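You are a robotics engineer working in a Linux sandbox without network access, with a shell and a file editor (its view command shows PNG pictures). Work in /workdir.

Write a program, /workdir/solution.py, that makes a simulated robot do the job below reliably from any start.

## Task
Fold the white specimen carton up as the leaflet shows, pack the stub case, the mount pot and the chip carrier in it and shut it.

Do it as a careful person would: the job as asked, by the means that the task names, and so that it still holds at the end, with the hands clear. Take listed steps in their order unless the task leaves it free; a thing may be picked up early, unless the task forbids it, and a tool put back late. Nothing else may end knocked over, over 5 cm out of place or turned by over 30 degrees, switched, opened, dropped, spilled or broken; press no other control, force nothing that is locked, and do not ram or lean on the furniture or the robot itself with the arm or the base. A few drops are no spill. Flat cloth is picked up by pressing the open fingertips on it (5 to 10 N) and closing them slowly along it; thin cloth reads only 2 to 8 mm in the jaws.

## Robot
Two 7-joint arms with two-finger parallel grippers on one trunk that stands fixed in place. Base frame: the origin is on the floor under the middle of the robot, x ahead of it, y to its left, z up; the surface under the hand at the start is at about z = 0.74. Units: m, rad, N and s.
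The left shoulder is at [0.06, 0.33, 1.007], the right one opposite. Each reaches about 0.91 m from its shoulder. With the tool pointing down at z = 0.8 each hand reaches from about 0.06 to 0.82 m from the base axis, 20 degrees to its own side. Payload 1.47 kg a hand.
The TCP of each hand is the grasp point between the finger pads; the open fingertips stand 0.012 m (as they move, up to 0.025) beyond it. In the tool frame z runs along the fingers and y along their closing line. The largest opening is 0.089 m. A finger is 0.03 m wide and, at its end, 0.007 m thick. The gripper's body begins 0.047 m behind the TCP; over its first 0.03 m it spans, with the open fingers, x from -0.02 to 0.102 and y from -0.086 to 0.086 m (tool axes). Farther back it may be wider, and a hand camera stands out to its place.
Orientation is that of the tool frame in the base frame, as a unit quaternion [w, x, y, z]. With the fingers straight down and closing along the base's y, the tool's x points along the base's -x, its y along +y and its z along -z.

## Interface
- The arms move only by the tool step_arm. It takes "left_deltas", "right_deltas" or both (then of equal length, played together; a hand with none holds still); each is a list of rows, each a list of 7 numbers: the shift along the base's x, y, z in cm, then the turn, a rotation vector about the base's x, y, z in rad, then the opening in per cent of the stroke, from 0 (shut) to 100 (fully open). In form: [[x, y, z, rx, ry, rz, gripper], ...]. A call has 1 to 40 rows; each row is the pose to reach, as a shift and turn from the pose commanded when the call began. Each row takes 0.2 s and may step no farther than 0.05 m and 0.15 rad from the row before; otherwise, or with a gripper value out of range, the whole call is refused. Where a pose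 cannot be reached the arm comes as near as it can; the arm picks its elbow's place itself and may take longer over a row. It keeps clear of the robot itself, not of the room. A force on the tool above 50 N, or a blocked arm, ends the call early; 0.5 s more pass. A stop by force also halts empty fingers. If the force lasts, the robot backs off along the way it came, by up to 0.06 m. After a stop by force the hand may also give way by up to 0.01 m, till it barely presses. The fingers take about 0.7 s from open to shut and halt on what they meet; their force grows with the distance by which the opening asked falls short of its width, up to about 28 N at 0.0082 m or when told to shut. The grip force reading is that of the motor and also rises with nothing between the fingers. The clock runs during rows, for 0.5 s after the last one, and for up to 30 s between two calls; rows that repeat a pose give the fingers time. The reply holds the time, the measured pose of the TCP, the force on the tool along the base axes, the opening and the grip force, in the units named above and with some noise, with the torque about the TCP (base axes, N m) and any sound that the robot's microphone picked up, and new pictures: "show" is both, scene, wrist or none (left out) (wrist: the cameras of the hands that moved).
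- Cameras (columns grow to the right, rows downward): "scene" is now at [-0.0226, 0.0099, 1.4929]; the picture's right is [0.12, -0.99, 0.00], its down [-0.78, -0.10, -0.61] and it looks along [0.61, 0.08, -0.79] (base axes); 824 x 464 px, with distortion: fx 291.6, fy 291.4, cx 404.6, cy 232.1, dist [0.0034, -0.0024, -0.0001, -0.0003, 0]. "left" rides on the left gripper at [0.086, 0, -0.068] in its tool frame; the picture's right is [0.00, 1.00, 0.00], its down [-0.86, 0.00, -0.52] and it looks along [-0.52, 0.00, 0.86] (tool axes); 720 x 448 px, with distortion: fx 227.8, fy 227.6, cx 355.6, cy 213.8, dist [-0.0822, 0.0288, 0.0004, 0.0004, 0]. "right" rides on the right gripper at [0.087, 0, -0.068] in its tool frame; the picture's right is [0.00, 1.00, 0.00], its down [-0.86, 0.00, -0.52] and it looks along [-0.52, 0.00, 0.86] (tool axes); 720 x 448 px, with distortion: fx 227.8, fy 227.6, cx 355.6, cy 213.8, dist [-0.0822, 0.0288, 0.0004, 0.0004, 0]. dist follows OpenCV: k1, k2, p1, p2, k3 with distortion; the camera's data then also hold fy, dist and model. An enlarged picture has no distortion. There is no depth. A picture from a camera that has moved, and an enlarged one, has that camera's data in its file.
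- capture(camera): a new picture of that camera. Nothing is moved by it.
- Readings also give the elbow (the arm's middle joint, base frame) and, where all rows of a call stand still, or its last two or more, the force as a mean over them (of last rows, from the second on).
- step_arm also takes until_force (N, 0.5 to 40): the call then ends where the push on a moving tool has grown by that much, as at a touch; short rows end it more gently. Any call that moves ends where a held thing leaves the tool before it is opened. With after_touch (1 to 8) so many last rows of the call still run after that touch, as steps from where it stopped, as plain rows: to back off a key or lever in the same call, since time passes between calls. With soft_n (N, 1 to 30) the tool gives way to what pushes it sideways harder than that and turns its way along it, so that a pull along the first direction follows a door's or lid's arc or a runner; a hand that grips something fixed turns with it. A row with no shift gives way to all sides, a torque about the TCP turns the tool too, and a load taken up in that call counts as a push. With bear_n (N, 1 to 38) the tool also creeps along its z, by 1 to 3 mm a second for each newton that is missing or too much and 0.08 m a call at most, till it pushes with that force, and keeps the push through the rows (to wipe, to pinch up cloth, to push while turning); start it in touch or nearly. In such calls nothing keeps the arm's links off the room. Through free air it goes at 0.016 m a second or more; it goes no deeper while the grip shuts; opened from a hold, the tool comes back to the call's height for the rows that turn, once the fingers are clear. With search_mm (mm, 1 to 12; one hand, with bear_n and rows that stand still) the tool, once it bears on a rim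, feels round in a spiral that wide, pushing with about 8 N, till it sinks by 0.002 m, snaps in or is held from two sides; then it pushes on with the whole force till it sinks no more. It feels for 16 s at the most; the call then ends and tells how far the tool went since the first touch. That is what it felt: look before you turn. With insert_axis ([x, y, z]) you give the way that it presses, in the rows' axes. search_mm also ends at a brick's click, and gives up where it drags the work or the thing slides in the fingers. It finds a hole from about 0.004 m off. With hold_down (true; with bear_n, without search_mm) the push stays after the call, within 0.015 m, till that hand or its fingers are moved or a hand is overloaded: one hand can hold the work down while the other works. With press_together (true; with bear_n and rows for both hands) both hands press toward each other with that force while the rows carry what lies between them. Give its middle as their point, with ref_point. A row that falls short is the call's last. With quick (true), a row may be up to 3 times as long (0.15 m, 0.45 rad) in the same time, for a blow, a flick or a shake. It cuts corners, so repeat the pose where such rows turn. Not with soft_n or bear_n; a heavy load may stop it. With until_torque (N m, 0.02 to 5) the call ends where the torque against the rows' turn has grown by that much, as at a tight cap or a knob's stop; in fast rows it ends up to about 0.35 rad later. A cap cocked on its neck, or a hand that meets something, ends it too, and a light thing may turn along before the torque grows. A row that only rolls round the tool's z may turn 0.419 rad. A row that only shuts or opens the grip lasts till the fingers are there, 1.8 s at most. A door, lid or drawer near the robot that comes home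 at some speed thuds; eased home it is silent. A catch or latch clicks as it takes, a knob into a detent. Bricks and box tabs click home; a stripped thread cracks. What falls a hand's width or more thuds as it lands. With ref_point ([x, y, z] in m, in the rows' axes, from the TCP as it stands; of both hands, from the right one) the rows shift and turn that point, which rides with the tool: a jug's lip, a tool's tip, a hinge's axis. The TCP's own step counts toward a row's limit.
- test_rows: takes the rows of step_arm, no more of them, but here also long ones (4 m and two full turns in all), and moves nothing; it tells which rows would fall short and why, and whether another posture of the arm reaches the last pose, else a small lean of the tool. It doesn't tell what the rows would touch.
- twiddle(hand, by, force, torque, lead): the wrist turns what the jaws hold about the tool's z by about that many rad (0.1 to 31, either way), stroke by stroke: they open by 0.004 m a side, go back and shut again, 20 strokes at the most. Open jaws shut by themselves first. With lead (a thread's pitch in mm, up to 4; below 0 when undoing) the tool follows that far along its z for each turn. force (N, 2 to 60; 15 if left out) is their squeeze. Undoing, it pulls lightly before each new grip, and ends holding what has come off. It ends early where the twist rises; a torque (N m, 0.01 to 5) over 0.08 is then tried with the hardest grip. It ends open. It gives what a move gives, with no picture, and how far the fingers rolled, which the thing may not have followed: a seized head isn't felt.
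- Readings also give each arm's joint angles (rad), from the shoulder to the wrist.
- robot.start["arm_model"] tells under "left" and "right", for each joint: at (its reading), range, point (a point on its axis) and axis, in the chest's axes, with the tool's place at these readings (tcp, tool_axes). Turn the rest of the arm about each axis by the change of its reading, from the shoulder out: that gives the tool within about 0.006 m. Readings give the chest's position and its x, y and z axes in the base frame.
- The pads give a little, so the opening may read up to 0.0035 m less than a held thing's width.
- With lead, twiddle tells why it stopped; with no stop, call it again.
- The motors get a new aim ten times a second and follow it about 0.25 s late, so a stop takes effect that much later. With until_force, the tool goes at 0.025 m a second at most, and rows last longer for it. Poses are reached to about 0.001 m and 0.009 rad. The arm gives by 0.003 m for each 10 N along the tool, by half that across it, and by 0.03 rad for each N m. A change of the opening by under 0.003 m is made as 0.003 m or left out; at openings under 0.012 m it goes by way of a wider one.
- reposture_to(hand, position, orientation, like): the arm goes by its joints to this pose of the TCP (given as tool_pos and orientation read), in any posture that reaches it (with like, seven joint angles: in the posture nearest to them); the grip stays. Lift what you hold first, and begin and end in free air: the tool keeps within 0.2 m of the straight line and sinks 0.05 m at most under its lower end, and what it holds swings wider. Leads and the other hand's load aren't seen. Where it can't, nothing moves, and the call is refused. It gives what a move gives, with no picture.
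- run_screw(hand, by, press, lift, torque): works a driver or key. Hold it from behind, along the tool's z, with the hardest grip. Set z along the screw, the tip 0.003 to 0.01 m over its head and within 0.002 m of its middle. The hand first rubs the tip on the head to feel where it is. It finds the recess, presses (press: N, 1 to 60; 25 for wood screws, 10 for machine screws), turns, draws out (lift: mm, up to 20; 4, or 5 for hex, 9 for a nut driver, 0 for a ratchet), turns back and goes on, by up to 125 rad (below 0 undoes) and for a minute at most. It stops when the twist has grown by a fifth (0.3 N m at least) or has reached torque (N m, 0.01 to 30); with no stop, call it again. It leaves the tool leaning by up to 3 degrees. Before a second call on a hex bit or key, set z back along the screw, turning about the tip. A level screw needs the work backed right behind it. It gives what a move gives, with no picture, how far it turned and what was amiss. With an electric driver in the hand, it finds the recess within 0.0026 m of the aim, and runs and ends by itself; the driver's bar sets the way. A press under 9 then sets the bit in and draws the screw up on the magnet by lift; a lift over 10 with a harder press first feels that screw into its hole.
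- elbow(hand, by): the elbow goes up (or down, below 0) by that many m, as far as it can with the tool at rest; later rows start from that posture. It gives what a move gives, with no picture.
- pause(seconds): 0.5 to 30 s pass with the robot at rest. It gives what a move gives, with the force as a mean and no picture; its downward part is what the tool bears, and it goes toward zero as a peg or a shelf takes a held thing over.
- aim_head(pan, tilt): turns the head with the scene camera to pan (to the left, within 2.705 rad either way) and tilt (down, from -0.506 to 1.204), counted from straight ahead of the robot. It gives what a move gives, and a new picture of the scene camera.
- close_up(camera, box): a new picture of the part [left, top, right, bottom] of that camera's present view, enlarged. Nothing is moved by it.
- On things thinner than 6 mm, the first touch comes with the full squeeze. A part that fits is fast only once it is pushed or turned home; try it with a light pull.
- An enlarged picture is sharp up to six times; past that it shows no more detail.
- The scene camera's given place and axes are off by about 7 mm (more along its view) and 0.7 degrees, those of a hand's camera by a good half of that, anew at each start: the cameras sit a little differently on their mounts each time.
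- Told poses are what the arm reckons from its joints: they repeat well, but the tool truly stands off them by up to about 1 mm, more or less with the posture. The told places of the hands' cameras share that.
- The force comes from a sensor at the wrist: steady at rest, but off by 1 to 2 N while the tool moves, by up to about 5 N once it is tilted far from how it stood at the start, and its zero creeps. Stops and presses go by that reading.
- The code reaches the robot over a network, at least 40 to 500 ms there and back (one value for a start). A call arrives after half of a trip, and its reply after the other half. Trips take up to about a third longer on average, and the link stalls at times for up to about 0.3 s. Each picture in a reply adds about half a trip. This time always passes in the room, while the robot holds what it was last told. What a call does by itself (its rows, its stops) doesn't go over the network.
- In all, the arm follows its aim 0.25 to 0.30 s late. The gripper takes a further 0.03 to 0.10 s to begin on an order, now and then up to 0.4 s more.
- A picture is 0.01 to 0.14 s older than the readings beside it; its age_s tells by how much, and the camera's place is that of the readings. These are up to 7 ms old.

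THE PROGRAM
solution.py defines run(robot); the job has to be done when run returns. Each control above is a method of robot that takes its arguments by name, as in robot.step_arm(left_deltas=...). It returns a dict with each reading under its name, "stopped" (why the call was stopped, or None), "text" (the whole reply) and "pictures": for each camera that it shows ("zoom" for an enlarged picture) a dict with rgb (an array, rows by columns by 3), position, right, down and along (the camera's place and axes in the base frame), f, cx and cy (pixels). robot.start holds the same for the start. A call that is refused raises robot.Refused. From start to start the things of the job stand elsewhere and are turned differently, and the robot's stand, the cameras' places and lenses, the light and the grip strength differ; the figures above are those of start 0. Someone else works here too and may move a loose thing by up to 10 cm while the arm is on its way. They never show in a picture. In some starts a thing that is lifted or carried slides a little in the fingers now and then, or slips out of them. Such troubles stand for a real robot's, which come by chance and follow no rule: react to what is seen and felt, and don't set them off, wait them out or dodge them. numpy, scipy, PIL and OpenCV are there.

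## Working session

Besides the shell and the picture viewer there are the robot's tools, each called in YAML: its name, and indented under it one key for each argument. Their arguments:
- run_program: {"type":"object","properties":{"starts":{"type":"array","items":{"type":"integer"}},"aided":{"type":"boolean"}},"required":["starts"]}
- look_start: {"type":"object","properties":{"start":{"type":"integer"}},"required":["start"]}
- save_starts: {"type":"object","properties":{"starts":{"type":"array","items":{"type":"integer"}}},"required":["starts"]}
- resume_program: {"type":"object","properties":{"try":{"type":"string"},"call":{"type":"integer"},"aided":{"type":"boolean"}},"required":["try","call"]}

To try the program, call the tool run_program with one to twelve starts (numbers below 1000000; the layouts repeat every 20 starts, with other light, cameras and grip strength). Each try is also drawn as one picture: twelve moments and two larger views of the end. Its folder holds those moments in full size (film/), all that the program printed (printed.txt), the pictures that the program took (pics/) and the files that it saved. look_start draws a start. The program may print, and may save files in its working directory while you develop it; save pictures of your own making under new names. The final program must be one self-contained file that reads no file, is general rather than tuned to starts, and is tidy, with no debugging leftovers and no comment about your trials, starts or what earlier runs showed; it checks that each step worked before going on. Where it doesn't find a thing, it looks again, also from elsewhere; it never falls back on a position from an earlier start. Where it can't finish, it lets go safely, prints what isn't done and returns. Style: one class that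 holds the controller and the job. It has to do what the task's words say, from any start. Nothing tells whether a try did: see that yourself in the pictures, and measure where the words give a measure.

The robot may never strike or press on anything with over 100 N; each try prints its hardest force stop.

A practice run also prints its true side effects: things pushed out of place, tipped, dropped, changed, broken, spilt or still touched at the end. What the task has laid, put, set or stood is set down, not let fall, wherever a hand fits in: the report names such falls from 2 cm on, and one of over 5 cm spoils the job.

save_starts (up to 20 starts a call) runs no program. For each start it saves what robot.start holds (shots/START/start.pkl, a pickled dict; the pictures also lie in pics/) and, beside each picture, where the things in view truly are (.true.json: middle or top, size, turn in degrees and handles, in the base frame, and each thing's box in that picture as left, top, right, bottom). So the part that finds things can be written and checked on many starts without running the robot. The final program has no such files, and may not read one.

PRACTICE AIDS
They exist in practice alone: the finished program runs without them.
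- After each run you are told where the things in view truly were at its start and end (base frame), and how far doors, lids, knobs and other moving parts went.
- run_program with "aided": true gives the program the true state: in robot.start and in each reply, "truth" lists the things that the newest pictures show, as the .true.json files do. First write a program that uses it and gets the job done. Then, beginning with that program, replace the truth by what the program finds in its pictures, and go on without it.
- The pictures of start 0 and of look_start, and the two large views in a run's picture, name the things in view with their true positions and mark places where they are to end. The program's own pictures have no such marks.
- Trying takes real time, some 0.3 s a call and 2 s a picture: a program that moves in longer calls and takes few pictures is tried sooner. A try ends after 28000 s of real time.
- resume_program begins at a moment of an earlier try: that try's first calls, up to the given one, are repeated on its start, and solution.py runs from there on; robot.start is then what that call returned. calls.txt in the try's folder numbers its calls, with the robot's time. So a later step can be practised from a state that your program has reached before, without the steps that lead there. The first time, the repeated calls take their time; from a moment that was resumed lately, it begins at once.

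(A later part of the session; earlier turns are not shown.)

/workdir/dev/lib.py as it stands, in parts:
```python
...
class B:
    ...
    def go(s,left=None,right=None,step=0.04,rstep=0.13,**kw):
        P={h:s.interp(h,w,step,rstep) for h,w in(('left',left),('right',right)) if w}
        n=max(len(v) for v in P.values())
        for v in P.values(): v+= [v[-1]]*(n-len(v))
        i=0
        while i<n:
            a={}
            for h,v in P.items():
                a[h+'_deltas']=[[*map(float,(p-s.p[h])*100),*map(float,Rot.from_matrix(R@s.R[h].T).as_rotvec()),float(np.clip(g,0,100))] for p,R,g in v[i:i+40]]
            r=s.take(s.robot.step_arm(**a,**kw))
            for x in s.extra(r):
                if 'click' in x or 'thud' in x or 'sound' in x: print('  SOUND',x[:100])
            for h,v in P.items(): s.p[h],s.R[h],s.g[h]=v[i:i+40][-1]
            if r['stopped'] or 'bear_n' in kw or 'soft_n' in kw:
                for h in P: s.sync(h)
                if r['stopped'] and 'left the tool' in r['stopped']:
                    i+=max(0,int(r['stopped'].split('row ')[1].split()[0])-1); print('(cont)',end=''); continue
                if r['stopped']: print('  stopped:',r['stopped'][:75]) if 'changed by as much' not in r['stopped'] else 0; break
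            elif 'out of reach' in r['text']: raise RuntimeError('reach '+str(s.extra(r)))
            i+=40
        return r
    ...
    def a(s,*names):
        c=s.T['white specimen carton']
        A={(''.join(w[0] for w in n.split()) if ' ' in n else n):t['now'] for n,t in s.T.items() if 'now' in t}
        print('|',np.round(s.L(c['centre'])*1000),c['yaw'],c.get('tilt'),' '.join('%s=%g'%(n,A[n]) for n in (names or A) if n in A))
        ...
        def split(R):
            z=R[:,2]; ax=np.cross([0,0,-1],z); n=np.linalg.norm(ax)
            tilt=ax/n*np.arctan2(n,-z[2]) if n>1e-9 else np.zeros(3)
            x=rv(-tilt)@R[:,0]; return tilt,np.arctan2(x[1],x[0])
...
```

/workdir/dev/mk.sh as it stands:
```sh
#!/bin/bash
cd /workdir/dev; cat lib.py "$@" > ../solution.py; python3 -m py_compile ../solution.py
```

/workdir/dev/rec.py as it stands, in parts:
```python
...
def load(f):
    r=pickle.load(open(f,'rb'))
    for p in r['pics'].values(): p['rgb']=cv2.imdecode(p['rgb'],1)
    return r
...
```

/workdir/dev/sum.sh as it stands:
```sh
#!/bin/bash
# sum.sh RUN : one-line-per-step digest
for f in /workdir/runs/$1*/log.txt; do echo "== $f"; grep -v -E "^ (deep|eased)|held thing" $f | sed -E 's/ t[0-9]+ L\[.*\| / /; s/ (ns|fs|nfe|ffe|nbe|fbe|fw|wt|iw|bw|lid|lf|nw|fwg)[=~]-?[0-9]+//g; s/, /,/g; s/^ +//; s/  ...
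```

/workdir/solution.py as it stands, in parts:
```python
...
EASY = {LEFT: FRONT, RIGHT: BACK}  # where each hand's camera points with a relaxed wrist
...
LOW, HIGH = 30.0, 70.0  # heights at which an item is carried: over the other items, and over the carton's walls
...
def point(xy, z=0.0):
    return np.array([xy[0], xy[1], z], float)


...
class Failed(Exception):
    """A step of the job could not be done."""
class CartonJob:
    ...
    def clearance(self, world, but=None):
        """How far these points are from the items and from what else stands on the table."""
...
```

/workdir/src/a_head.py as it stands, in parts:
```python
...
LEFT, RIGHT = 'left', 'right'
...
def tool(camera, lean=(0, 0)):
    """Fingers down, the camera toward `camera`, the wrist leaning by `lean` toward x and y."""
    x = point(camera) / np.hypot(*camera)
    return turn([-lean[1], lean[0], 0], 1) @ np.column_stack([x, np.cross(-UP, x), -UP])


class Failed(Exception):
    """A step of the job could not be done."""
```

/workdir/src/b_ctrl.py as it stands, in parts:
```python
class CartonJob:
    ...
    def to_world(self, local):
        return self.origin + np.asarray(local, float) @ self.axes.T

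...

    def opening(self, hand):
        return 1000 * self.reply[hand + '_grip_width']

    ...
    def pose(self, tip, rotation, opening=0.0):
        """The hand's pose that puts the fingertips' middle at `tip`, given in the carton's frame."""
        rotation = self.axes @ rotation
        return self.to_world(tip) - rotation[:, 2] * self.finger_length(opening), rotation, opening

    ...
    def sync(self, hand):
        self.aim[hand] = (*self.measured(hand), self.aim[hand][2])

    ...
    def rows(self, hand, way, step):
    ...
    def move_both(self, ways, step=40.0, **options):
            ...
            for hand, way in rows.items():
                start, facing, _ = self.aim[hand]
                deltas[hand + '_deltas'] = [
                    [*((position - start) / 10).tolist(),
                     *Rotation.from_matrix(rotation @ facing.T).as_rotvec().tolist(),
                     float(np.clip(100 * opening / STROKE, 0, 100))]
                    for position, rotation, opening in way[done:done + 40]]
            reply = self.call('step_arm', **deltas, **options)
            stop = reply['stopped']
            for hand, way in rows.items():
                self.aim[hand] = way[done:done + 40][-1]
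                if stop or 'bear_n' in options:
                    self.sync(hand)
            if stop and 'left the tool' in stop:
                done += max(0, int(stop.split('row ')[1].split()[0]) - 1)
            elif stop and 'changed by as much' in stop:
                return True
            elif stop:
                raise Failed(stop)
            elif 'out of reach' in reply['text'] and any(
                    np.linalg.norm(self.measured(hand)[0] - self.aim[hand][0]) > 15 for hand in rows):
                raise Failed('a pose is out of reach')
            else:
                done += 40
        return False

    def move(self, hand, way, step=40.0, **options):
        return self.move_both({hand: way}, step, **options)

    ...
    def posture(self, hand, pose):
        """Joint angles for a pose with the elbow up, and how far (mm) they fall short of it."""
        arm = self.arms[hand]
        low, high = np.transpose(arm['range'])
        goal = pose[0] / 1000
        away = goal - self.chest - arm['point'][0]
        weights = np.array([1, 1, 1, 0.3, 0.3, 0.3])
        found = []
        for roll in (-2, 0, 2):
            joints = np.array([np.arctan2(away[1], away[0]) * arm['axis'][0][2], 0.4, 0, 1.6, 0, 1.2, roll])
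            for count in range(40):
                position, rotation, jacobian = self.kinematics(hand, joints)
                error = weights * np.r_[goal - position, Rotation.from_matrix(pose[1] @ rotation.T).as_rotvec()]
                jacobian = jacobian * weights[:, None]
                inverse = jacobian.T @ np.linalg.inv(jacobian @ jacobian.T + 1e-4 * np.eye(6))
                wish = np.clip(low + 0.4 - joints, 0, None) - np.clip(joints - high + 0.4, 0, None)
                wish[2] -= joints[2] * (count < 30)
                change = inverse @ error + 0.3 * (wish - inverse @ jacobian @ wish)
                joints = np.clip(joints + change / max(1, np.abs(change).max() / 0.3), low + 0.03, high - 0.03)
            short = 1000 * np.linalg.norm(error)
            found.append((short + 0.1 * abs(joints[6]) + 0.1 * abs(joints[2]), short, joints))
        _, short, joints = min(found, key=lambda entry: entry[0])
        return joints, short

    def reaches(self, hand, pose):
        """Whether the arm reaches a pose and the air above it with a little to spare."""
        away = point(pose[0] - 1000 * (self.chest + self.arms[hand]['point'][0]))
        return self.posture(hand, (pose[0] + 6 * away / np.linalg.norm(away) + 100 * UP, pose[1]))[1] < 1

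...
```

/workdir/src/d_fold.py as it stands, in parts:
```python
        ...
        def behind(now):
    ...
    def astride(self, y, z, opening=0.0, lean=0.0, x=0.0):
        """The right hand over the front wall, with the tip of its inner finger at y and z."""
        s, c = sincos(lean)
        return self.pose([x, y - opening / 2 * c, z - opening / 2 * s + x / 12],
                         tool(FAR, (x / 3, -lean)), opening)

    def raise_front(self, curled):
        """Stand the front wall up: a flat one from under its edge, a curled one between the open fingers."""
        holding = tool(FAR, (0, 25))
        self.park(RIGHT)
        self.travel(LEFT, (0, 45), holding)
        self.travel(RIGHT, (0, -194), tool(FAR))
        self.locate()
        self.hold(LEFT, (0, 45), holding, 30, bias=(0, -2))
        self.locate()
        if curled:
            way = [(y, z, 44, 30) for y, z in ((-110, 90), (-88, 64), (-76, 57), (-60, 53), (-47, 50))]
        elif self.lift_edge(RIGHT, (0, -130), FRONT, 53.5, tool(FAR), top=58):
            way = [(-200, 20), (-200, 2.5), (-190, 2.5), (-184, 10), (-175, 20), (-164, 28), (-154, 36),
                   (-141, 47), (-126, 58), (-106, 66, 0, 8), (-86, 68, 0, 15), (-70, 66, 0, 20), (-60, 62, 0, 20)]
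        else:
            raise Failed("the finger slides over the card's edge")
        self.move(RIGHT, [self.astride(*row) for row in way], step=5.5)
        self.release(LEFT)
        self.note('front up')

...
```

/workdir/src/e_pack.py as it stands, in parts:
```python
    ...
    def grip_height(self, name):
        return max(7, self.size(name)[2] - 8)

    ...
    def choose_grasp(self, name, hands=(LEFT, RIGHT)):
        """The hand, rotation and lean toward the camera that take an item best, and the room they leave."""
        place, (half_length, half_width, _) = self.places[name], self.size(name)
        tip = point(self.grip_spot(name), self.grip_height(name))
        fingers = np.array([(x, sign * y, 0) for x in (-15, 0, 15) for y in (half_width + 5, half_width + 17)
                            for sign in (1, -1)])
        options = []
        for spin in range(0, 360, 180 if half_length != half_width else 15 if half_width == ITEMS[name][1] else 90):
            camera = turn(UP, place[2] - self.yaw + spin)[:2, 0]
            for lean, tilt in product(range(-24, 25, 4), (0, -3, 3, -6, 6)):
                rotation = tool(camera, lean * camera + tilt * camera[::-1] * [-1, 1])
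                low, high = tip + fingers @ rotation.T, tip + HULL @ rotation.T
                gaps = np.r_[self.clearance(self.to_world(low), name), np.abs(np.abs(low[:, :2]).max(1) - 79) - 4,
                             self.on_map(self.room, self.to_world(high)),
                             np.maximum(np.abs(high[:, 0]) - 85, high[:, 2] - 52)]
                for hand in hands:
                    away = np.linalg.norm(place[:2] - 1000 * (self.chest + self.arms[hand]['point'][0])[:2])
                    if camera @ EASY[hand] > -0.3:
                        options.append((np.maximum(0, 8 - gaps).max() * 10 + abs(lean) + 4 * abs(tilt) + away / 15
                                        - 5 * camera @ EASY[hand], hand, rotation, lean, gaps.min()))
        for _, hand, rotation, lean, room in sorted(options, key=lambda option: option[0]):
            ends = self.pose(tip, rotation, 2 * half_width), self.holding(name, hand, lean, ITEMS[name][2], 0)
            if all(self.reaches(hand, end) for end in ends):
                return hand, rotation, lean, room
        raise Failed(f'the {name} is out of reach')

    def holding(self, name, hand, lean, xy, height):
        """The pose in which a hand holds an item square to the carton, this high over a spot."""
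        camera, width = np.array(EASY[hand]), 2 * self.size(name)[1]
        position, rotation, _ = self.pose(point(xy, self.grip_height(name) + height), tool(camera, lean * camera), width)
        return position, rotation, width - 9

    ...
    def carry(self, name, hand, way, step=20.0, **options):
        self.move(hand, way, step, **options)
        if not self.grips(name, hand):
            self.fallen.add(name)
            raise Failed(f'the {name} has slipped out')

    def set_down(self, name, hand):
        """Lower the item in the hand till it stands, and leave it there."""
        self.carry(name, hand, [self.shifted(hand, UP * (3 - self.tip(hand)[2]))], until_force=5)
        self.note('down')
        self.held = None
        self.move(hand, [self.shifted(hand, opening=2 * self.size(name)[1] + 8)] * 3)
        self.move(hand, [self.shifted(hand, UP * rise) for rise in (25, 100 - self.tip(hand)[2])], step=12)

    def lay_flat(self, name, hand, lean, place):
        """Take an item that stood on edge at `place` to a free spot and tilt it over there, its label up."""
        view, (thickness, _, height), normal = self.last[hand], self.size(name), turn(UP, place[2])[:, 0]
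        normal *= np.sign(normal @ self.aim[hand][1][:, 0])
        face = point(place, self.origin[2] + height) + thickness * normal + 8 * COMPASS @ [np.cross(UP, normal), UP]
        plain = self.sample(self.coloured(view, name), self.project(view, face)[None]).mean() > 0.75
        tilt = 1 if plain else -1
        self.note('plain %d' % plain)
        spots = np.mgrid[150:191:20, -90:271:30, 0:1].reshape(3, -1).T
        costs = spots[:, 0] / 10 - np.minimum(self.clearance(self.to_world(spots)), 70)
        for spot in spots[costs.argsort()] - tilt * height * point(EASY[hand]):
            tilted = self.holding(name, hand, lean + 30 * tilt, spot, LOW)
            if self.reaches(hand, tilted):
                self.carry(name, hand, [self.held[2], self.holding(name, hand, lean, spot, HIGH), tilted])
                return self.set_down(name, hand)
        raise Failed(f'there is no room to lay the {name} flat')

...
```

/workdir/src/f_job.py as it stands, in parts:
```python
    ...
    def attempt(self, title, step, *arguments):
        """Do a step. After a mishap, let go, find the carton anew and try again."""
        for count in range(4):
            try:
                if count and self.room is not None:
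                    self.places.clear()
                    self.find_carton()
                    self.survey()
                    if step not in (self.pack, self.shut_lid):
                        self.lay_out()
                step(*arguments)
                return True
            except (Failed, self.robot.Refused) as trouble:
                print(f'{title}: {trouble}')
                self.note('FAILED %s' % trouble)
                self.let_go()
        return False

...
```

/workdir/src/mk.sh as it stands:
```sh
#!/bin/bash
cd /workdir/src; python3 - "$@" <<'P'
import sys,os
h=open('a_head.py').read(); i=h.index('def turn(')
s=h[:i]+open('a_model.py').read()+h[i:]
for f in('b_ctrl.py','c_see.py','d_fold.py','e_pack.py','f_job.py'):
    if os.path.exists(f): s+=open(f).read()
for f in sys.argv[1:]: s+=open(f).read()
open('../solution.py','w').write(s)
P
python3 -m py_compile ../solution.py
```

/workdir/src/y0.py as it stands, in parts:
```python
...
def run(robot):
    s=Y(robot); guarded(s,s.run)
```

resume_program:
  try: "065_start9"
  call: 300
  aided: true

```text
start 9: the program ran to its end; ended at 827 s after 207 calls; force stops 0; side effects: none; picture: runs/067_start9/film.png
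truly, at the start (base frame, m): white specimen carton middle [0.355, -0.035, 0.741], turned -12.0 degrees; stub case middle [0.541, 0.024, 0.75], turned -11.0 degrees; white specimen carton inside top [0.355, -0.033, 0.743], turned -12.0 degrees; mount pot middle [0.546, 0.259, 0.75], turned -21.0 degrees; chip carrier middle [0.567, 0.138, 0.749], turned 62.0 degrees; white specimen carton right front ear middle [0.437, -0.161, 0.741], turned to -0.0 degrees (shut 90.0, open 0.0); white specimen carton right side middle [0.458, -0.056, 0.741], turned to -0.0 degrees (shut 90.0, open 0.0); white specimen carton lid middle [0.397, 0.167, 0.741], turned to 0.0 degrees (shut 90.0, open 0.0); white specimen carton lid flap middle [0.416, 0.261, 0.741], turned to -0.0 degrees (shut 90.0, open 0.0); white specimen carton front wall middle [0.334, -0.138, 0.741], turned to -0.0 degrees (shut 90.0, open 0.0); white specimen carton wall top middle [0.328, -0.165, 0.741], turned to 0.0 degrees (shut 90.0, open 0.0); white specimen carton inner wall middle [0.323, -0.192, 0.741], turned to 0.0 degrees (shut 90.0, open 0.0); white specimen carton right lid wing middle [0.491, 0.151, 0.741], turned to 0.0 degrees (shut 90.0, open 0.0); white specimen carton left lid wing middle [0.304, 0.19, 0.741], turned to 0.0 degrees (shut 90.0, open 0.0); white specimen carton back wall middle [0.376, 0.069, 0.741], turned to 0.0 degrees (shut 90.0, open 0.0); white specimen carton right back ear middle [0.479, 0.047, 0.741], turned to 0.0 degrees (shut 90.0, open 0.0)
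truly, at the end (base frame, m): white specimen carton middle [0.394, -0.133, 0.741], turned 3.0 degrees; stub case middle [0.36, -0.133, 0.753], turned -87.0 degrees; white specimen carton inside top [0.394, -0.132, 0.743], turned 3.0 degrees; mount pot middle [0.426, -0.104, 0.753], turned -35.0 degrees; chip carrier middle [0.428, -0.156, 0.752], turned 92.0 degrees; white specimen carton left side middle [0.313, -0.137, 0.766], turned to 89.4 degrees (shut 90.0, open 0.0); white specimen carton wall top middle [0.398, -0.212, 0.789], turned to 92.1 degrees (shut 90.0, open 0.0); white specimen carton left back ear middle [0.336, -0.06, 0.766], turned to 95.2 degrees (shut 90.0, open 0.0); white specimen carton left front ear middle [0.346, -0.214, 0.766], turned to 89.6 degrees (shut 90.0, open 0.0); white specimen carton inner wall middle [0.398, -0.208, 0.766], turned to 87.1 degrees (shut 90.0, open 0.0); white specimen carton front wall middle [0.398, -0.215, 0.766], turned to 89.4 degrees (shut 90.0, open 0.0); white specimen carton right back ear middle [0.446, -0.055, 0.766], turned to 95.7 degrees (shut 90.0, open 0.0); white specimen carton right side middle [0.476, -0.129, 0.766], turned to 89.4 degrees (shut 90.0, open 0.0); white specimen carton back wall middle [0.389, -0.028, 0.742], turned to 0.1 degrees (shut 90.0, open 0.0); white specimen carton left lid wing middle [0.308, 0.072, 0.76], turned to 90.5 degrees (shut 90.0, open 0.0); white specimen carton lid middle [0.385, 0.073, 0.742], turned to -0.1 degrees (shut 90.0, open 0.0)
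truly, parts that move: white specimen carton right front ear turns from 90 (shut) to 0 (open) degrees: -0 at the start, -0 to 89.6 on the way, 89.6 at the end; white specimen carton right side turns from 90 (shut) to 0 (open) degrees: -0 at the start, -0 to 89.4 on the way, 89.4 at the end; white specimen carton lid turns from 90 (shut) to 0 (open) degrees: 0 at the start, -0.1 to 0 on the way, -0.1 at the end; white specimen carton lid flap turns from 90 (shut) to 0 (open) degrees: -0 at the start, -0 to 70.8 on the way, 70.8 at the end; white specimen carton front wall turns from 90 (shut) to 0 (open) degrees: -0 at the start, -0 to 89.4 on the way, 89.4 at the end; white specimen carton wall top turns from 90 (shut) to 0 (open) degrees: 0 at the start, 0 to 92.1 on the way, 92.1 at the end; white specimen carton inner wall turns from 90 (shut) to 0 (open) degrees: 0 at the start, 0 to 87.1 on the way, 87.1 at the end; white specimen carton right lid wing turns from 90 (shut) to 0 (open) degrees: 0 at the start, 0 to 91.4 on the way, 91.4 at the end
pack chip carrier: a pose is out of reach
pack chip carrier: a pose is out of reach
```

```bash
cd /workdir; dev/sum.sh 067 | sed -E "s/\{'name[^}]*'centre': (\[[^]]*\])[^}]*\}/\1/g; s/\|seen [^|]*//g; s/\|fit [^|]*//g" | cut -c1-2600
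```

```text
== /workdir/runs/067_start9/log.txt
spot r1 chip [-0.6,-0.3,-0.0] tilt 0 2 0.6|spot r2 chip [-0.8,-0.2,0.0] tilt 0 2 0.5|gripped c313 -1,-2,0.1|down c316 -1,-1,0.2|STOOD c318 -1,-2,0.1|[0.565,0.134,0.762]
# pack chip carrier c321|spot r3 stub [0.9,-1.1,-0.0] tilt 0 2 0.7|spot r3 moun [-0.2,0.2,0.0] tilt 0 2 0.8|spot r3 chip [-1.0,-0.6,5.4] tilt 84 1 1.5|spot r5 chip [0.2,0.0,-0.2] tilt 84 1 1.1|spot r6 chip [-0.0,-0.2,-0.9] tilt 84 0 0.9|gripped c334 -0,-1,-0.1|plain 0 c335 -0,-1,-0.1|! left hand out of reach,approached as far as the arm can: row 19 (row 19: the arm is stretched; short by 0.006 m and 0.0 rad)|FAILED a pose is out of reach c336 -0,-0,-0.1|! left hand out of reach,approached as far as the arm can: row 2 (row 2: the arm is stretched; short by 0.008 m and 0.0 rad)|! left hand out of reach,approached as far as the arm can: row 1 (row 1: the arm is stretched; short by 0.018 m and 0.0 rad)|FAILED a pose is out of reach c338 -0,-0,-0.1|down c340 -0,-0,-0.1|spot r8 stub [0.5,-0.9,0.1] tilt 0 2 0.7|spot r8 moun [-0.2,-0.1,0.0] tilt 0 2 0.8|spot r8 chip [0.2,-0.5,3.5] tilt 84 1 1.6|spot r10 chip [0.8,-1.5,-0.7] tilt 84 0 1.9|spot r11 chip [0.2,-0.8,0.3] tilt 84 0 1.9|gripped c359 -1,-1,-0.1|plain 1 c360 -1,-1,-0.1|down c362 -1,-1,-0.1|spot r12 stub [0.7,-1.0,0.1] tilt 0 2 0.7|spot r12 moun [-0.4,0.1,0.0] tilt 0 2 0.8|spot r12 chip [0.4,-0.6,1.5] tilt 0 2 0.8|spot r14 chip [0.1,-1.1,0.2] tilt 0 2 0.8|spot r15 chip [-0.0,-1.5,0.2] tilt 0 2 0.6|gripped c379 -0,-0,-0.0|beside c381 -1,-0,0.0|down c385 1,-1,0.3|spot r17 chip [-0.1,-2.9,-0.1] tilt 0 2 0.8|packed c388 1,-1,0.3|spot r18 moun [0.2,2.1,0.0] tilt 0 2 0.7|spot r19 moun [-0.3,1.6,0.0] tilt 0 2 0.5|gripped c399 0,-1,0.2|down c402 1,-1,0.3|STOOD c404 0,-1,0.3|[0.539,0.266,0.761]
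# pack mount pot c407|spot r20 stub [0.7,-0.9,0.4] tilt 0 2 0.8|spot r20 moun [-0.7,-0.5,0.0] tilt 86 1 0.9|spot r20 chip [2.3,-1.4,1.0] tilt 0 2 0.5|spot r22 moun [0.3,0.7,0.0] tilt 86 0 0.9|spot r23 moun [-0.1,0.2,0.0] tilt 86 0 1.0|gripped c420 -1,1,-0.1|plain 1 c421 -1,1,-0.1|down c423 -1,1,-0.1|spot r24 stub [0.9,-1.1,-0.1] tilt 0 2 0.8|spot r24 moun [0.6,-0.8,0.0] tilt 0 2 0.7|spot r24 chip [2.6,-1.3,1.7] tilt 0 2 0.6|spot r26 moun [0.3,0.9,0.0] tilt 0 2 1.0|spot r27 moun [-0.0,0.9,0.0] tilt 0 2 0.7|gripped c440 -1,1,-0.0|beside c442 -1,1,-0.1|down c446 1,1,0.2|spot r29 moun [-0.6,2.6,0.0] tilt 0 2 0.8|packed c449 1,1,0.2|spot r30 stub [-0.4,-0.0,-0.4] tilt 0 2 0.7|spot r31 stub [-0.4,-0.4,-0.4] tilt 0 2 0.9|gripped c459 1,1,0.3|down c462 1,1,0.3|spot r32 stub [0.2,0.2,-0.3] tilt 0 2 0.8|spot r32 moun [2.0,-1.5,0.0] tilt 0 2 0.5|spot r32 chip [2.3,-1.4,1.5] tilt 0 2 0.5|spot r33 stub [0.5,0.9,-0.8] tilt 0 2 0.4|spot r34 stub [-0.5,0.3,0.1] tilt 0 2 0.4|gripped c477 1,1,0.3|! left hand out of reach,approached as far as the arm can: row 13 (row 13: the arm is stretched; short by 0.002 m and 0.07 rad)|down c480 1,1,0.3|! left hand out of reach,approached as far as the arm can: row 7 (row 7: the arm is stretched; short by 0.011 m and 0.0 rad)|STOOD c482 1,1,0.3|[0.571,-0.004,0.75]
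# pack stub case c485|spot r35 stub [0.2,0.1,0.7] tilt 0 2 0.8|spot r35 moun [2.1,-1.5,0.0] tilt 0 2 0.6|spot r35 chip [2.3,-1.4,1.5] tilt 0 2 0.5|spot r37 stub [0.6,-0.5,0.4] tilt 0 2 0.8|spot r38 stub [0.1,-0.3,0.5] tilt 0 2 0.7|gripped c498 -0,0,0.2|beside c500 -0,0,0.2|down c504 0,0,0.3|spot r40 stub [-0.5,-2.9,-0.1] tilt 0 2 1.0|packed c507 0,0,0.3|end c507 0,0,0.3|real 369|
```

```bash
cd /workdir; grep -E "^c(33[4-9]|34[0-2]|36[0-3]|42[1-3]) " runs/067_start9/trace.txt | cut -c1-120; python3 - <<'E'
import pickle
for n in (7,):
    r=pickle.load(open('/workdir/runs/067_start9/rec%03d.pkl'%n,'rb')); print(r['ncall'],r['reply']['left_joint angles'])
r=pickle.load(open('/workdir/runs/067_start9/rec006.pkl','rb')); print(r['ncall'],r['reply']['left_joint angles'],r['reply']['left_orientation'])
print(pickle.load(open('/workdir/shots/0/start.pkl','rb'))['arm_model']['left']['range'])
E
```

```text
c334 t563.5 L[182.8,257.4,13.3] F[0.3,-0.3,-0.3] w44.2 
c335 t564.7 L[182.2,257.6,43.5] F[0.2,-0.3,-0.3] w44.2 
c336 t569.2 L[153.3,-69.3,84.2] F[0.1,-0.4,0.1] w44.2 
c337 t570.6 L[151.7,-67.4,104.9] F[0.3,-0.4,-0.2] w44.2 
c338 t571.6 L[150.6,-66.1,116.5] F[0.4,-0.3,-0.2] w44.2 
c339 t573.0 L[150.9,-66.2,86.5] F[0.3,-0.5,-0.2] w44.2 
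c340 t577.1 L[150.8,-66.3,12.5] F[0.4,-0.2,0.1] w44.2 until=5
c341 t578.6 L[150.8,-66.3,13.6] F[0.5,-0.4,-0.2] w51.8 
c342 t581.2 L[150.8,-66.0,99.9] F[0.4,-0.4,-0.4] w51.8 
c360 t602.7 R[151.0,-66.5,45.2] F[0.4,-0.1,-0.5] w44.2 
c361 t605.3 R[150.7,-112.3,44.8] F[-0.9,-0.1,0.4] w44.2 
c362 t607.5 R[150.7,-112.5,15.8] F[-0.9,-0.2,1.3] w44.2 until=5
c363 t609.0 R[150.7,-112.0,16.8] F[-0.6,-0.3,0.3] w51.8 
c421 t694.3 L[163.6,391.7,43.2] F[0.3,-0.4,-0.7] w41.3 
c422 t698.1 L[150.8,229.9,44.4] F[0.6,-0.3,-0.5] w41.3 
c423 t700.3 L[150.1,229.4,14.5] F[0.3,-0.3,0.2] w41.3 until=5
346 [-0.124, -0.684, -0.023, 2.705, -0.014, 1.122, -1.705]
331 [0.485, 0.389, -0.122, 1.911, 0.061, 0.846, -1.189] [-0.001, 0.725, -0.689, -0.001]
[[-3.05433, 3.05433], [-2.02458, 2.05949], [-3.05433, 3.05433], [-0.05236, 3.15905], [-3.05433, 3.05433], [-1.65806, 3.10669], [-3.05433, 3.05433]]
```

```bash
cd /workdir/src; python3 - <<'E'
def sub(f,old,new):
    s=open(f).read(); assert s.count(old)==1,(f,old,s.count(old)); open(f,'w').write(s.replace(old,new))
s=open('b_ctrl.py').read()
old=s[s.index("            stop = reply['stopped']\n"):s.index("            else:\n                done += 40")]
sub('b_ctrl.py',old,"""            stop, short = reply['stopped'], 'out of reach' in reply['text']
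            ends = {hand: way[done:done + 40][-1] for hand, way in rows.items()}
            self.aim.update(ends)
            if stop or short or 'bear_n' in options:
                for hand in rows:
                    self.sync(hand)
            if stop and 'left the tool' in stop:
                done += max(0, int(stop.split('row ')[1].split()[0]) - 1)
            elif stop and 'changed by as much' in stop:
                return True
            elif stop:
                raise Failed(stop)
            elif short and any(np.linalg.norm(self.aim[hand][0] - end[0]) > 15 for hand, end in ends.items()):
                raise Failed('a pose is out of reach')
""")
sub('b_ctrl.py',"""    def opening(self, hand):
""","""    def from_shoulder(self, hand, world):
        \"\"\"The level way from a hand's shoulder to these points.\"\"\"
        return world[..., :2] - 1000 * (self.chest + self.arms[hand]['point'][0])[:2]

    def opening(self, hand):
""")
sub('b_ctrl.py',"""        goal = pose[0] / 1000
        away = goal - self.chest - arm['point'][0]
""","""        goal, away = pose[0] / 1000, self.from_shoulder(hand, pose[0])
""")
sub('b_ctrl.py',"away = point(pose[0] - 1000 * (self.chest + self.arms[hand]['point'][0]))","away = point(self.from_shoulder(hand, pose[0]))")
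sub('e_pack.py',"away = np.linalg.norm(place[:2] - 1000 * (self.chest + self.arms[hand]['point'][0])[:2])","away = np.linalg.norm(self.from_shoulder(hand, place))")
s=open('e_pack.py').read()
old=s[s.index("        costs = spots[:, 0] / 10"):s.index("                return self.set_down(name, hand)")]
sub('e_pack.py',old,"""        costs = (np.linalg.norm(self.from_shoulder(hand, self.to_world(spots)), axis=1) / 10
                 - np.minimum(self.clearance(self.to_world(spots)), 70))
        for spot in spots[costs.argsort()] - tilt * height * point(EASY[hand]):
            way = self.holding(name, hand, lean, spot, HIGH), self.holding(name, hand, lean + 30 * tilt, spot, LOW)
            if all(self.reaches(hand, pose) for pose in way):
                self.carry(name, hand, [self.held[2], *way])
""")
E
./mk.sh dev0.py y0.py; cat > ../dev/final.py <<'E'
# builds the tidy single file
import subprocess,re,ast
subprocess.run(['/workdir/src/mk.sh'],check=True)
L=open('/workdir/solution.py').read().split('\n')
L=[l for l in L if not re.match(r'\s*self\.(note\(|debug =)',l)]
s='\n'.join(L); open('/workdir/solution.py','w').write(s); t=ast.parse(s)
for i,l in enumerate(L):
    if len(l)>120: print('long',i+1,len(l))
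    if l!=l.rstrip(): print('trail',i+1)
words=re.findall(r'\w+',s)
for n in ast.walk(t):
    if isinstance(n,ast.FunctionDef):
        if words.count(n.name)<2: print('unused def',n.name)
        st={x.id for x in ast.walk(n) if isinstance(x,ast.Name) and isinstance(x.ctx,ast.Store)}|{a.arg for a in n.args.args}
        ld={x.id for x in ast.walk(n) if isinstance(x,ast.Name) and isinstance(x.ctx,ast.Load)}
        if st-ld-{'_','self'}: print('unused in',n.name,st-ld-{'_'})
for n in t.body:
    if isinstance(n,ast.Assign):
        for x in ast.walk(n):
            if isinstance(x,ast.Name) and isinstance(x.ctx,ast.Store) and words.count(x.id)<2: print('unused',x.id)
print(len(L),'lines')
E
python3 ../dev/final.py
```

```text
long 691 125
long 819 122
long 1014 121
unused def __init__
1281 lines
```

```bash
cd /workdir; grep -h -o -E "^(clicked [0-9]|press [0-9]|squarer|gap [0-9.]+)" runs/05[457]*/log.txt runs/065*/log.txt | cut -d' ' -f1,2 | sort | uniq -c; grep -h "heard" runs/065_start3/log.txt | head -5; sed -n '691p;819p;1014p' solution.py; grep -h -E "^coloured|angle r[0-9]+ lid" runs/05[57]*/log.txt runs/065*/log.txt | cut -c1-34 | tr '\n' '|'
```

```text
     27 clicked 2
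      1 gap 9.2
      1 gap 9.3
     21 press 0
      6 press 2
  ! heard: click, click
        self.move(hand, [behind(now) for now in np.r_[np.arange(angle, rest + 20, -6), np.arange(rest + 20, rest - 12, -2)]])
                          ((-57, 15, 29, 6, 20), (-57, 12, 28, 3, 45), (-58, 7, 26, 2, 45), (-61, 6, 23, 1, 45))], step=3)
        position, rotation, _ = self.pose(point(xy, self.grip_height(name) + height), tool(camera, lean * camera), width)
coloured 0.023 c406 t817 L[-209,45|  angle r53 lid 92 true 94.2|coloured 0.020 c408 t688 L[-129,45|  angle r54 lid 92 true 94.3|coloured 0.018 c403 t710 L[-115,45|  angle r52 lid 92 true 93.8|coloured 0.022 c400 t649 L[-91,472|  angle r51 lid 92 true 93.8|coloured 0.027 c403 t838 L[-151,47|  angle r51 lid 89 true 94.4|coloured 0.019 c430 t747 L[-45,446|  angle r59 lid 92 true 94.3|coloured 0.019 c420 t690 L[-98,475|  angle r53 lid 92 true 94.3|coloured 0.029 c422 t707 L[-32,447|  angle r55 lid 91 true 94.6|coloured 0.018 c402 t832 L[-127,51|  angle r51 lid 92 true 92.6|coloured 0.019 c403 t827 L[-64,465|  angle r51 lid 94 true 94.1|coloured 0.020 c402 t668 L[-25,449|  angle r51 lid 92 true 94.6|coloured 0.022 c410 t734 L[-224,48|  angle r51 lid 92 true 92.8|coloured 0.025 c418 t780 L[-48,439|  angle r53 lid 91 true 94.2|coloured 0.027 c415 t662 L[-49,483|  angle r53 lid 91 true 94.6|coloured 0.016 c403 t697 L[-71,473|  angle r51 lid 93 true 93.4|coloured 0.028 c404 t712 L[-188,48|  angle r51 lid 92 true 93.1|coloured 0.036 c432 t692 L[-152,47|  angle r55 lid 92 true 94.1|coloured 0.023 c418 t679 L[-99,441|  angle r53 lid 92 true 93.6|coloured 0.020 c419 t858 L[-39,452|  angle r54 lid 92 true 93.9|coloured 0.024 c402 t676 L[-40,505|  angle r52 lid 93 true 94.1|
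```

```bash
cd /workdir/src; cp -r ../src ../dev/src_067; python3 - <<'E'
import glob,re
def sub(f,old,new):
    s=open(f).read(); assert s.count(old)==1,(f,old,s.count(old)); open(f,'w').write(s.replace(old,new))
sub('a_head.py','''class Failed(Exception):
    """A step of the job could not be done."""


''','')
sub('d_fold.py',"""        self.move(hand, [behind(now) for now in np.r_[np.arange(angle, rest + 20, -6), np.arange(rest + 20, rest - 12, -2)]])
""","""        easing = np.r_[np.arange(angle, rest + 20, -6), np.arange(rest + 20, rest - 12, -2)]
        self.move(hand, [behind(now) for now in easing])
""")
sub('d_fold.py',"""        self.move(RIGHT, [self.astride(*row) for row in
                          ((-57, 15, 29, 6, 20), (-57, 12, 28, 3, 45), (-58, 7, 26, 2, 45), (-61, 6, 23, 1, 45))], step=3)
""","""        down = (-57, 15, 29, 6, 20), (-57, 12, 28, 3, 45), (-58, 7, 26, 2, 45), (-61, 6, 23, 1, 45)
        self.move(RIGHT, [self.astride(*row) for row in down], step=3)
""")
sub('e_pack.py',"""        position, rotation, _ = self.pose(point(xy, self.grip_height(name) + height), tool(camera, lean * camera), width)
""","""        tip = point(xy, self.grip_height(name) + height)
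        position, rotation, _ = self.pose(tip, tool(camera, lean * camera), width)
""")
sub('f_job.py',"except (Failed, self.robot.Refused) as trouble:","except Exception as trouble:")
for f in ('b_ctrl.py','c_see.py','d_fold.py','e_pack.py','f_job.py'):
    s=open(f).read(); open(f,'w').write(re.sub(r'\bFailed\b','RuntimeError',s))
E
python3 ../dev/final.py; sed -n 1,150p ../solution.py | head -135
```

```text
unused def __init__
1279 lines
"""Fold the specimen carton, pack three items in it and shut it.

Lengths are in mm and angles in degrees. The carton's frame has its origin on the table under
the middle of the carton's base, y toward the lid, z up and x toward the far side wall.
"""
from contextlib import suppress
from itertools import product

import cv2
import numpy as np
from scipy.optimize import least_squares
from scipy.spatial.transform import Rotation

LEFT, RIGHT = 'left', 'right'
OTHER = {LEFT: RIGHT, RIGHT: LEFT}
SIDE = {LEFT: 1, RIGHT: -1}
UP = np.array([0.0, 0.0, 1.0])
FAR, NEAR, BACK, FRONT = (1, 0), (-1, 0), (0, 1), (0, -1)
EASY = {LEFT: FRONT, RIGHT: BACK}  # where each hand's camera points with a relaxed wrist
STROKE = 89.0
CARD = 3.0
LOW, HIGH = 30.0, 70.0  # heights at which an item is carried: over the other items, and over the carton's walls

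# Half the thickness of the shut fingers (second row) at heights above their tip (first row).
FINGERS = np.array([[0, 8.9, 9, 42, 50, 58, 62, 65], [6, 6, 13, 13, 19, 33, 50, 56]])


def mirrored(half):
    return half + [(-x, y) for x, y in reversed(half)]


def rim(outline):
    """Points every 4 mm round an outline, the same a little farther along it, and a little outside it."""
    rows = []
    for start, end in zip(np.array(outline), np.roll(outline, -1, axis=0)):
        length = np.linalg.norm(end - start)
        dx, dy = (end - start) / length
        count = max(1, round(length / 4))
        for x, y in start + np.outer(np.arange(0.5, count) / count, end - start):
            rows.append([(x, y, 0), (x + dx, y + dy, 0), (x + dy, y - dx, 0)])
    return np.swapaxes(rows, 0, 1)


# The blank's panels, parents first: parent, a point of the hinge, the way the panel runs from it, outline.
PANELS = {
    'base': (None, (0, 0), BACK, mirrored([(81.5, -81.7), (81.5, 81.7)])),
    'front': ('base', (0, -81.7), FRONT, mirrored([(83.6, -130), (83.6, -81.7)])),
    'top': ('front', (0, -130), FRONT, mirrored([(79.5, -136), (79.5, -130)])),
    'inner': ('top', (0, -136), FRONT, mirrored([(27, -183.6), (30, -186.5), (60, -186.5), (63, -183.6),
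                                                 (76.4, -183.6), (79.2, -136)])),
    'back': ('base', (0, 81.7), BACK, mirrored([(81.8, 81.7), (81.8, 130)])),
    'lid': ('back', (0, 130), BACK, mirrored([(77.7, 130), (77.7, 283)])),
    'flap': ('lid', (0, 283), BACK, mirrored([(72.3, 283), (60.7, 322)])),
}
for _side, _sign in (('far', 1), ('near', -1)):
    for _name, _parent, (_x, _y), _out, _outline in (
            ('side', 'base', (81.5, 0), (_sign, 0), [(81.5, -78), (130.4, -78), (130.4, 78), (81.5, 78)]),
            ('front ear', _side + ' side', (106, -78), FRONT,
             [(85.2, -139), (118.6, -139), (128.3, -118.5), (128.3, -78), (85.2, -78)]),
            ('back ear', _side + ' side', (106, 78), BACK,
             [(85, 78), (128, 78), (128, 113), (118.2, 133), (85, 133)]),
            ('wing', 'lid', (77, 220), (_sign, 0),
             [(77.7, 135.3), (85, 137), (92, 141.3), (101, 150.8), (110, 164.5), (117.2, 179.5), (117.2, 259.8),
              (77.7, 275.7)])):
        PANELS[f'{_side} {_name}'] = (_parent, (_sign * _x, _y), _out,
                                      [(_sign * x, y) for x, y in _outline[::_sign]])
RIMS = {name: rim(panel[3]) for name, panel in PANELS.items()}

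# How a flap is folded: its length, the hand that folds it, that hand's camera side and its lean at the end, the
# angle it is bent to and the least it may rest at, and the other hand's spot, camera side and lean as it holds.
# The wings rest square, to drop in by themselves; the lid's flap stays springy, to keep the lid shut.
FLAPS = {'far side': (49, RIGHT, BACK, 0, 151, 45, (-49.5, 0), FRONT, (-12, 25)),
         'near side': (49, LEFT, FRONT, 20, 151, 45, (49.5, 0), BACK, (0, -25)),
         'far wing': (40, LEFT, FRONT, 0, 182, 84, (-66, 220), BACK, (-15, -20)),
         'near wing': (40, RIGHT, BACK, 25, 182, 84, (55, 220), FRONT, (0, 25)),
         'flap': (39, LEFT, FAR, 25, 148, 45, (0, 142), FAR, (0, -8))}

# Angles of the folds with the front wall sprung back or locked, and with the lid shut or sprung back.
UNLOCKED = {'front': 55, 'top': 42, 'inner': 62}
LOCKED = {'front': 89.5, 'top': 91, 'inner': 88, 'far side': 89.3, 'near side': 89.3,
          'far front ear': 90, 'near front ear': 90}
SHUT = {'back': 88, 'lid': 92, 'flap': 86}
SPRUNG = {'back': 52, 'lid': 53, 'flap': 64}

# Things to pack, in order: half their length, width and height, their corner radius and their place in the carton.
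ITEMS = {'stub case': ((36, 22, 10), 3, (-34, 2)), 'mount pot': ((21, 21, 10.5), 21, (34, 30)),
         'chip carrier': ((22, 22, 9), 3, (34, -26))}

# Ways for an item to stand: which of its axes lies across the fingers, between them, and upright.
FLAT, ON_EDGE = (0, 1, 2), ((2, 0, 1), (2, 1, 0))
COMPASS = np.array([(np.cos(angle), np.sin(angle)) for angle in np.radians(np.arange(5, 360, 10))])

# The part of the base frame's x and y that is mapped: corner, size and cell.
MAP = np.array([-150, -750]), (1300, 1500), 4

# Points of the carton that have to lie on the table; edges that are lifted, and so have to lie well on it or well
# over its rim; and points round the carton where the fingers need room.
BEARING = np.array([(-100, -78), (-100, 78), (-90, 220), (0, 335), (0, -200)])
LIFTED = np.array([(-130, -15), (-130, 15), (-117, 205), (-117, 235)])
WORK_ROOM = np.array([(140, y) for y in range(-139, 140, 20)] + [(161, y) for y in (-15, 0, 15)]
                     + [(147, y) for y in (205, 220, 235)]
                     + [(117, 180), (117, 260), (78, 283), (60, 322), (0, 355), (0, -215), (80, -184)])

# Corners of the gripper's body, its camera and its drive, from the fingertips along the tool's axes.
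HULL = np.array([(x, sign * y, -height) for sign in (1, -1)
                 for x, y, height in ((-20, 86, 67), (25, 86, 67), (108, 25, 83), (-65, 35, 107))])


def turn(axis, degrees):
    return Rotation.from_rotvec(np.radians(degrees) * np.asarray(axis, float)).as_matrix()


def point(xy, z=0.0):
    return np.array([xy[0], xy[1], z], float)


def sincos(degrees):
    return np.sin(np.radians(degrees)), np.cos(np.radians(degrees))


def tool(camera, lean=(0, 0)):
    """Fingers down, the camera toward `camera`, the wrist leaning by `lean` toward x and y."""
    x = point(camera) / np.hypot(*camera)
    return turn([-lean[1], lean[0], 0], 1) @ np.column_stack([x, np.cross(-UP, x), -UP])


class CartonJob:
    def __init__(self, robot):
        self.robot = robot
        self.reply = robot.start
        self.arms = robot.start['arm_model']
        self.chest = np.array(robot.start['chest position'])
        self.aim = {}  # per hand: commanded position, rotation and opening
        self.pressing = {}  # per hand that holds the work down: its sideways correction
        for hand in (LEFT, RIGHT):
```

```bash
cd /workdir; cp solution.py dev/final_068.py; df -h /workdir | tail -1
```

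```text
/dev/vda        252G  4.2G   77G   6% /
```

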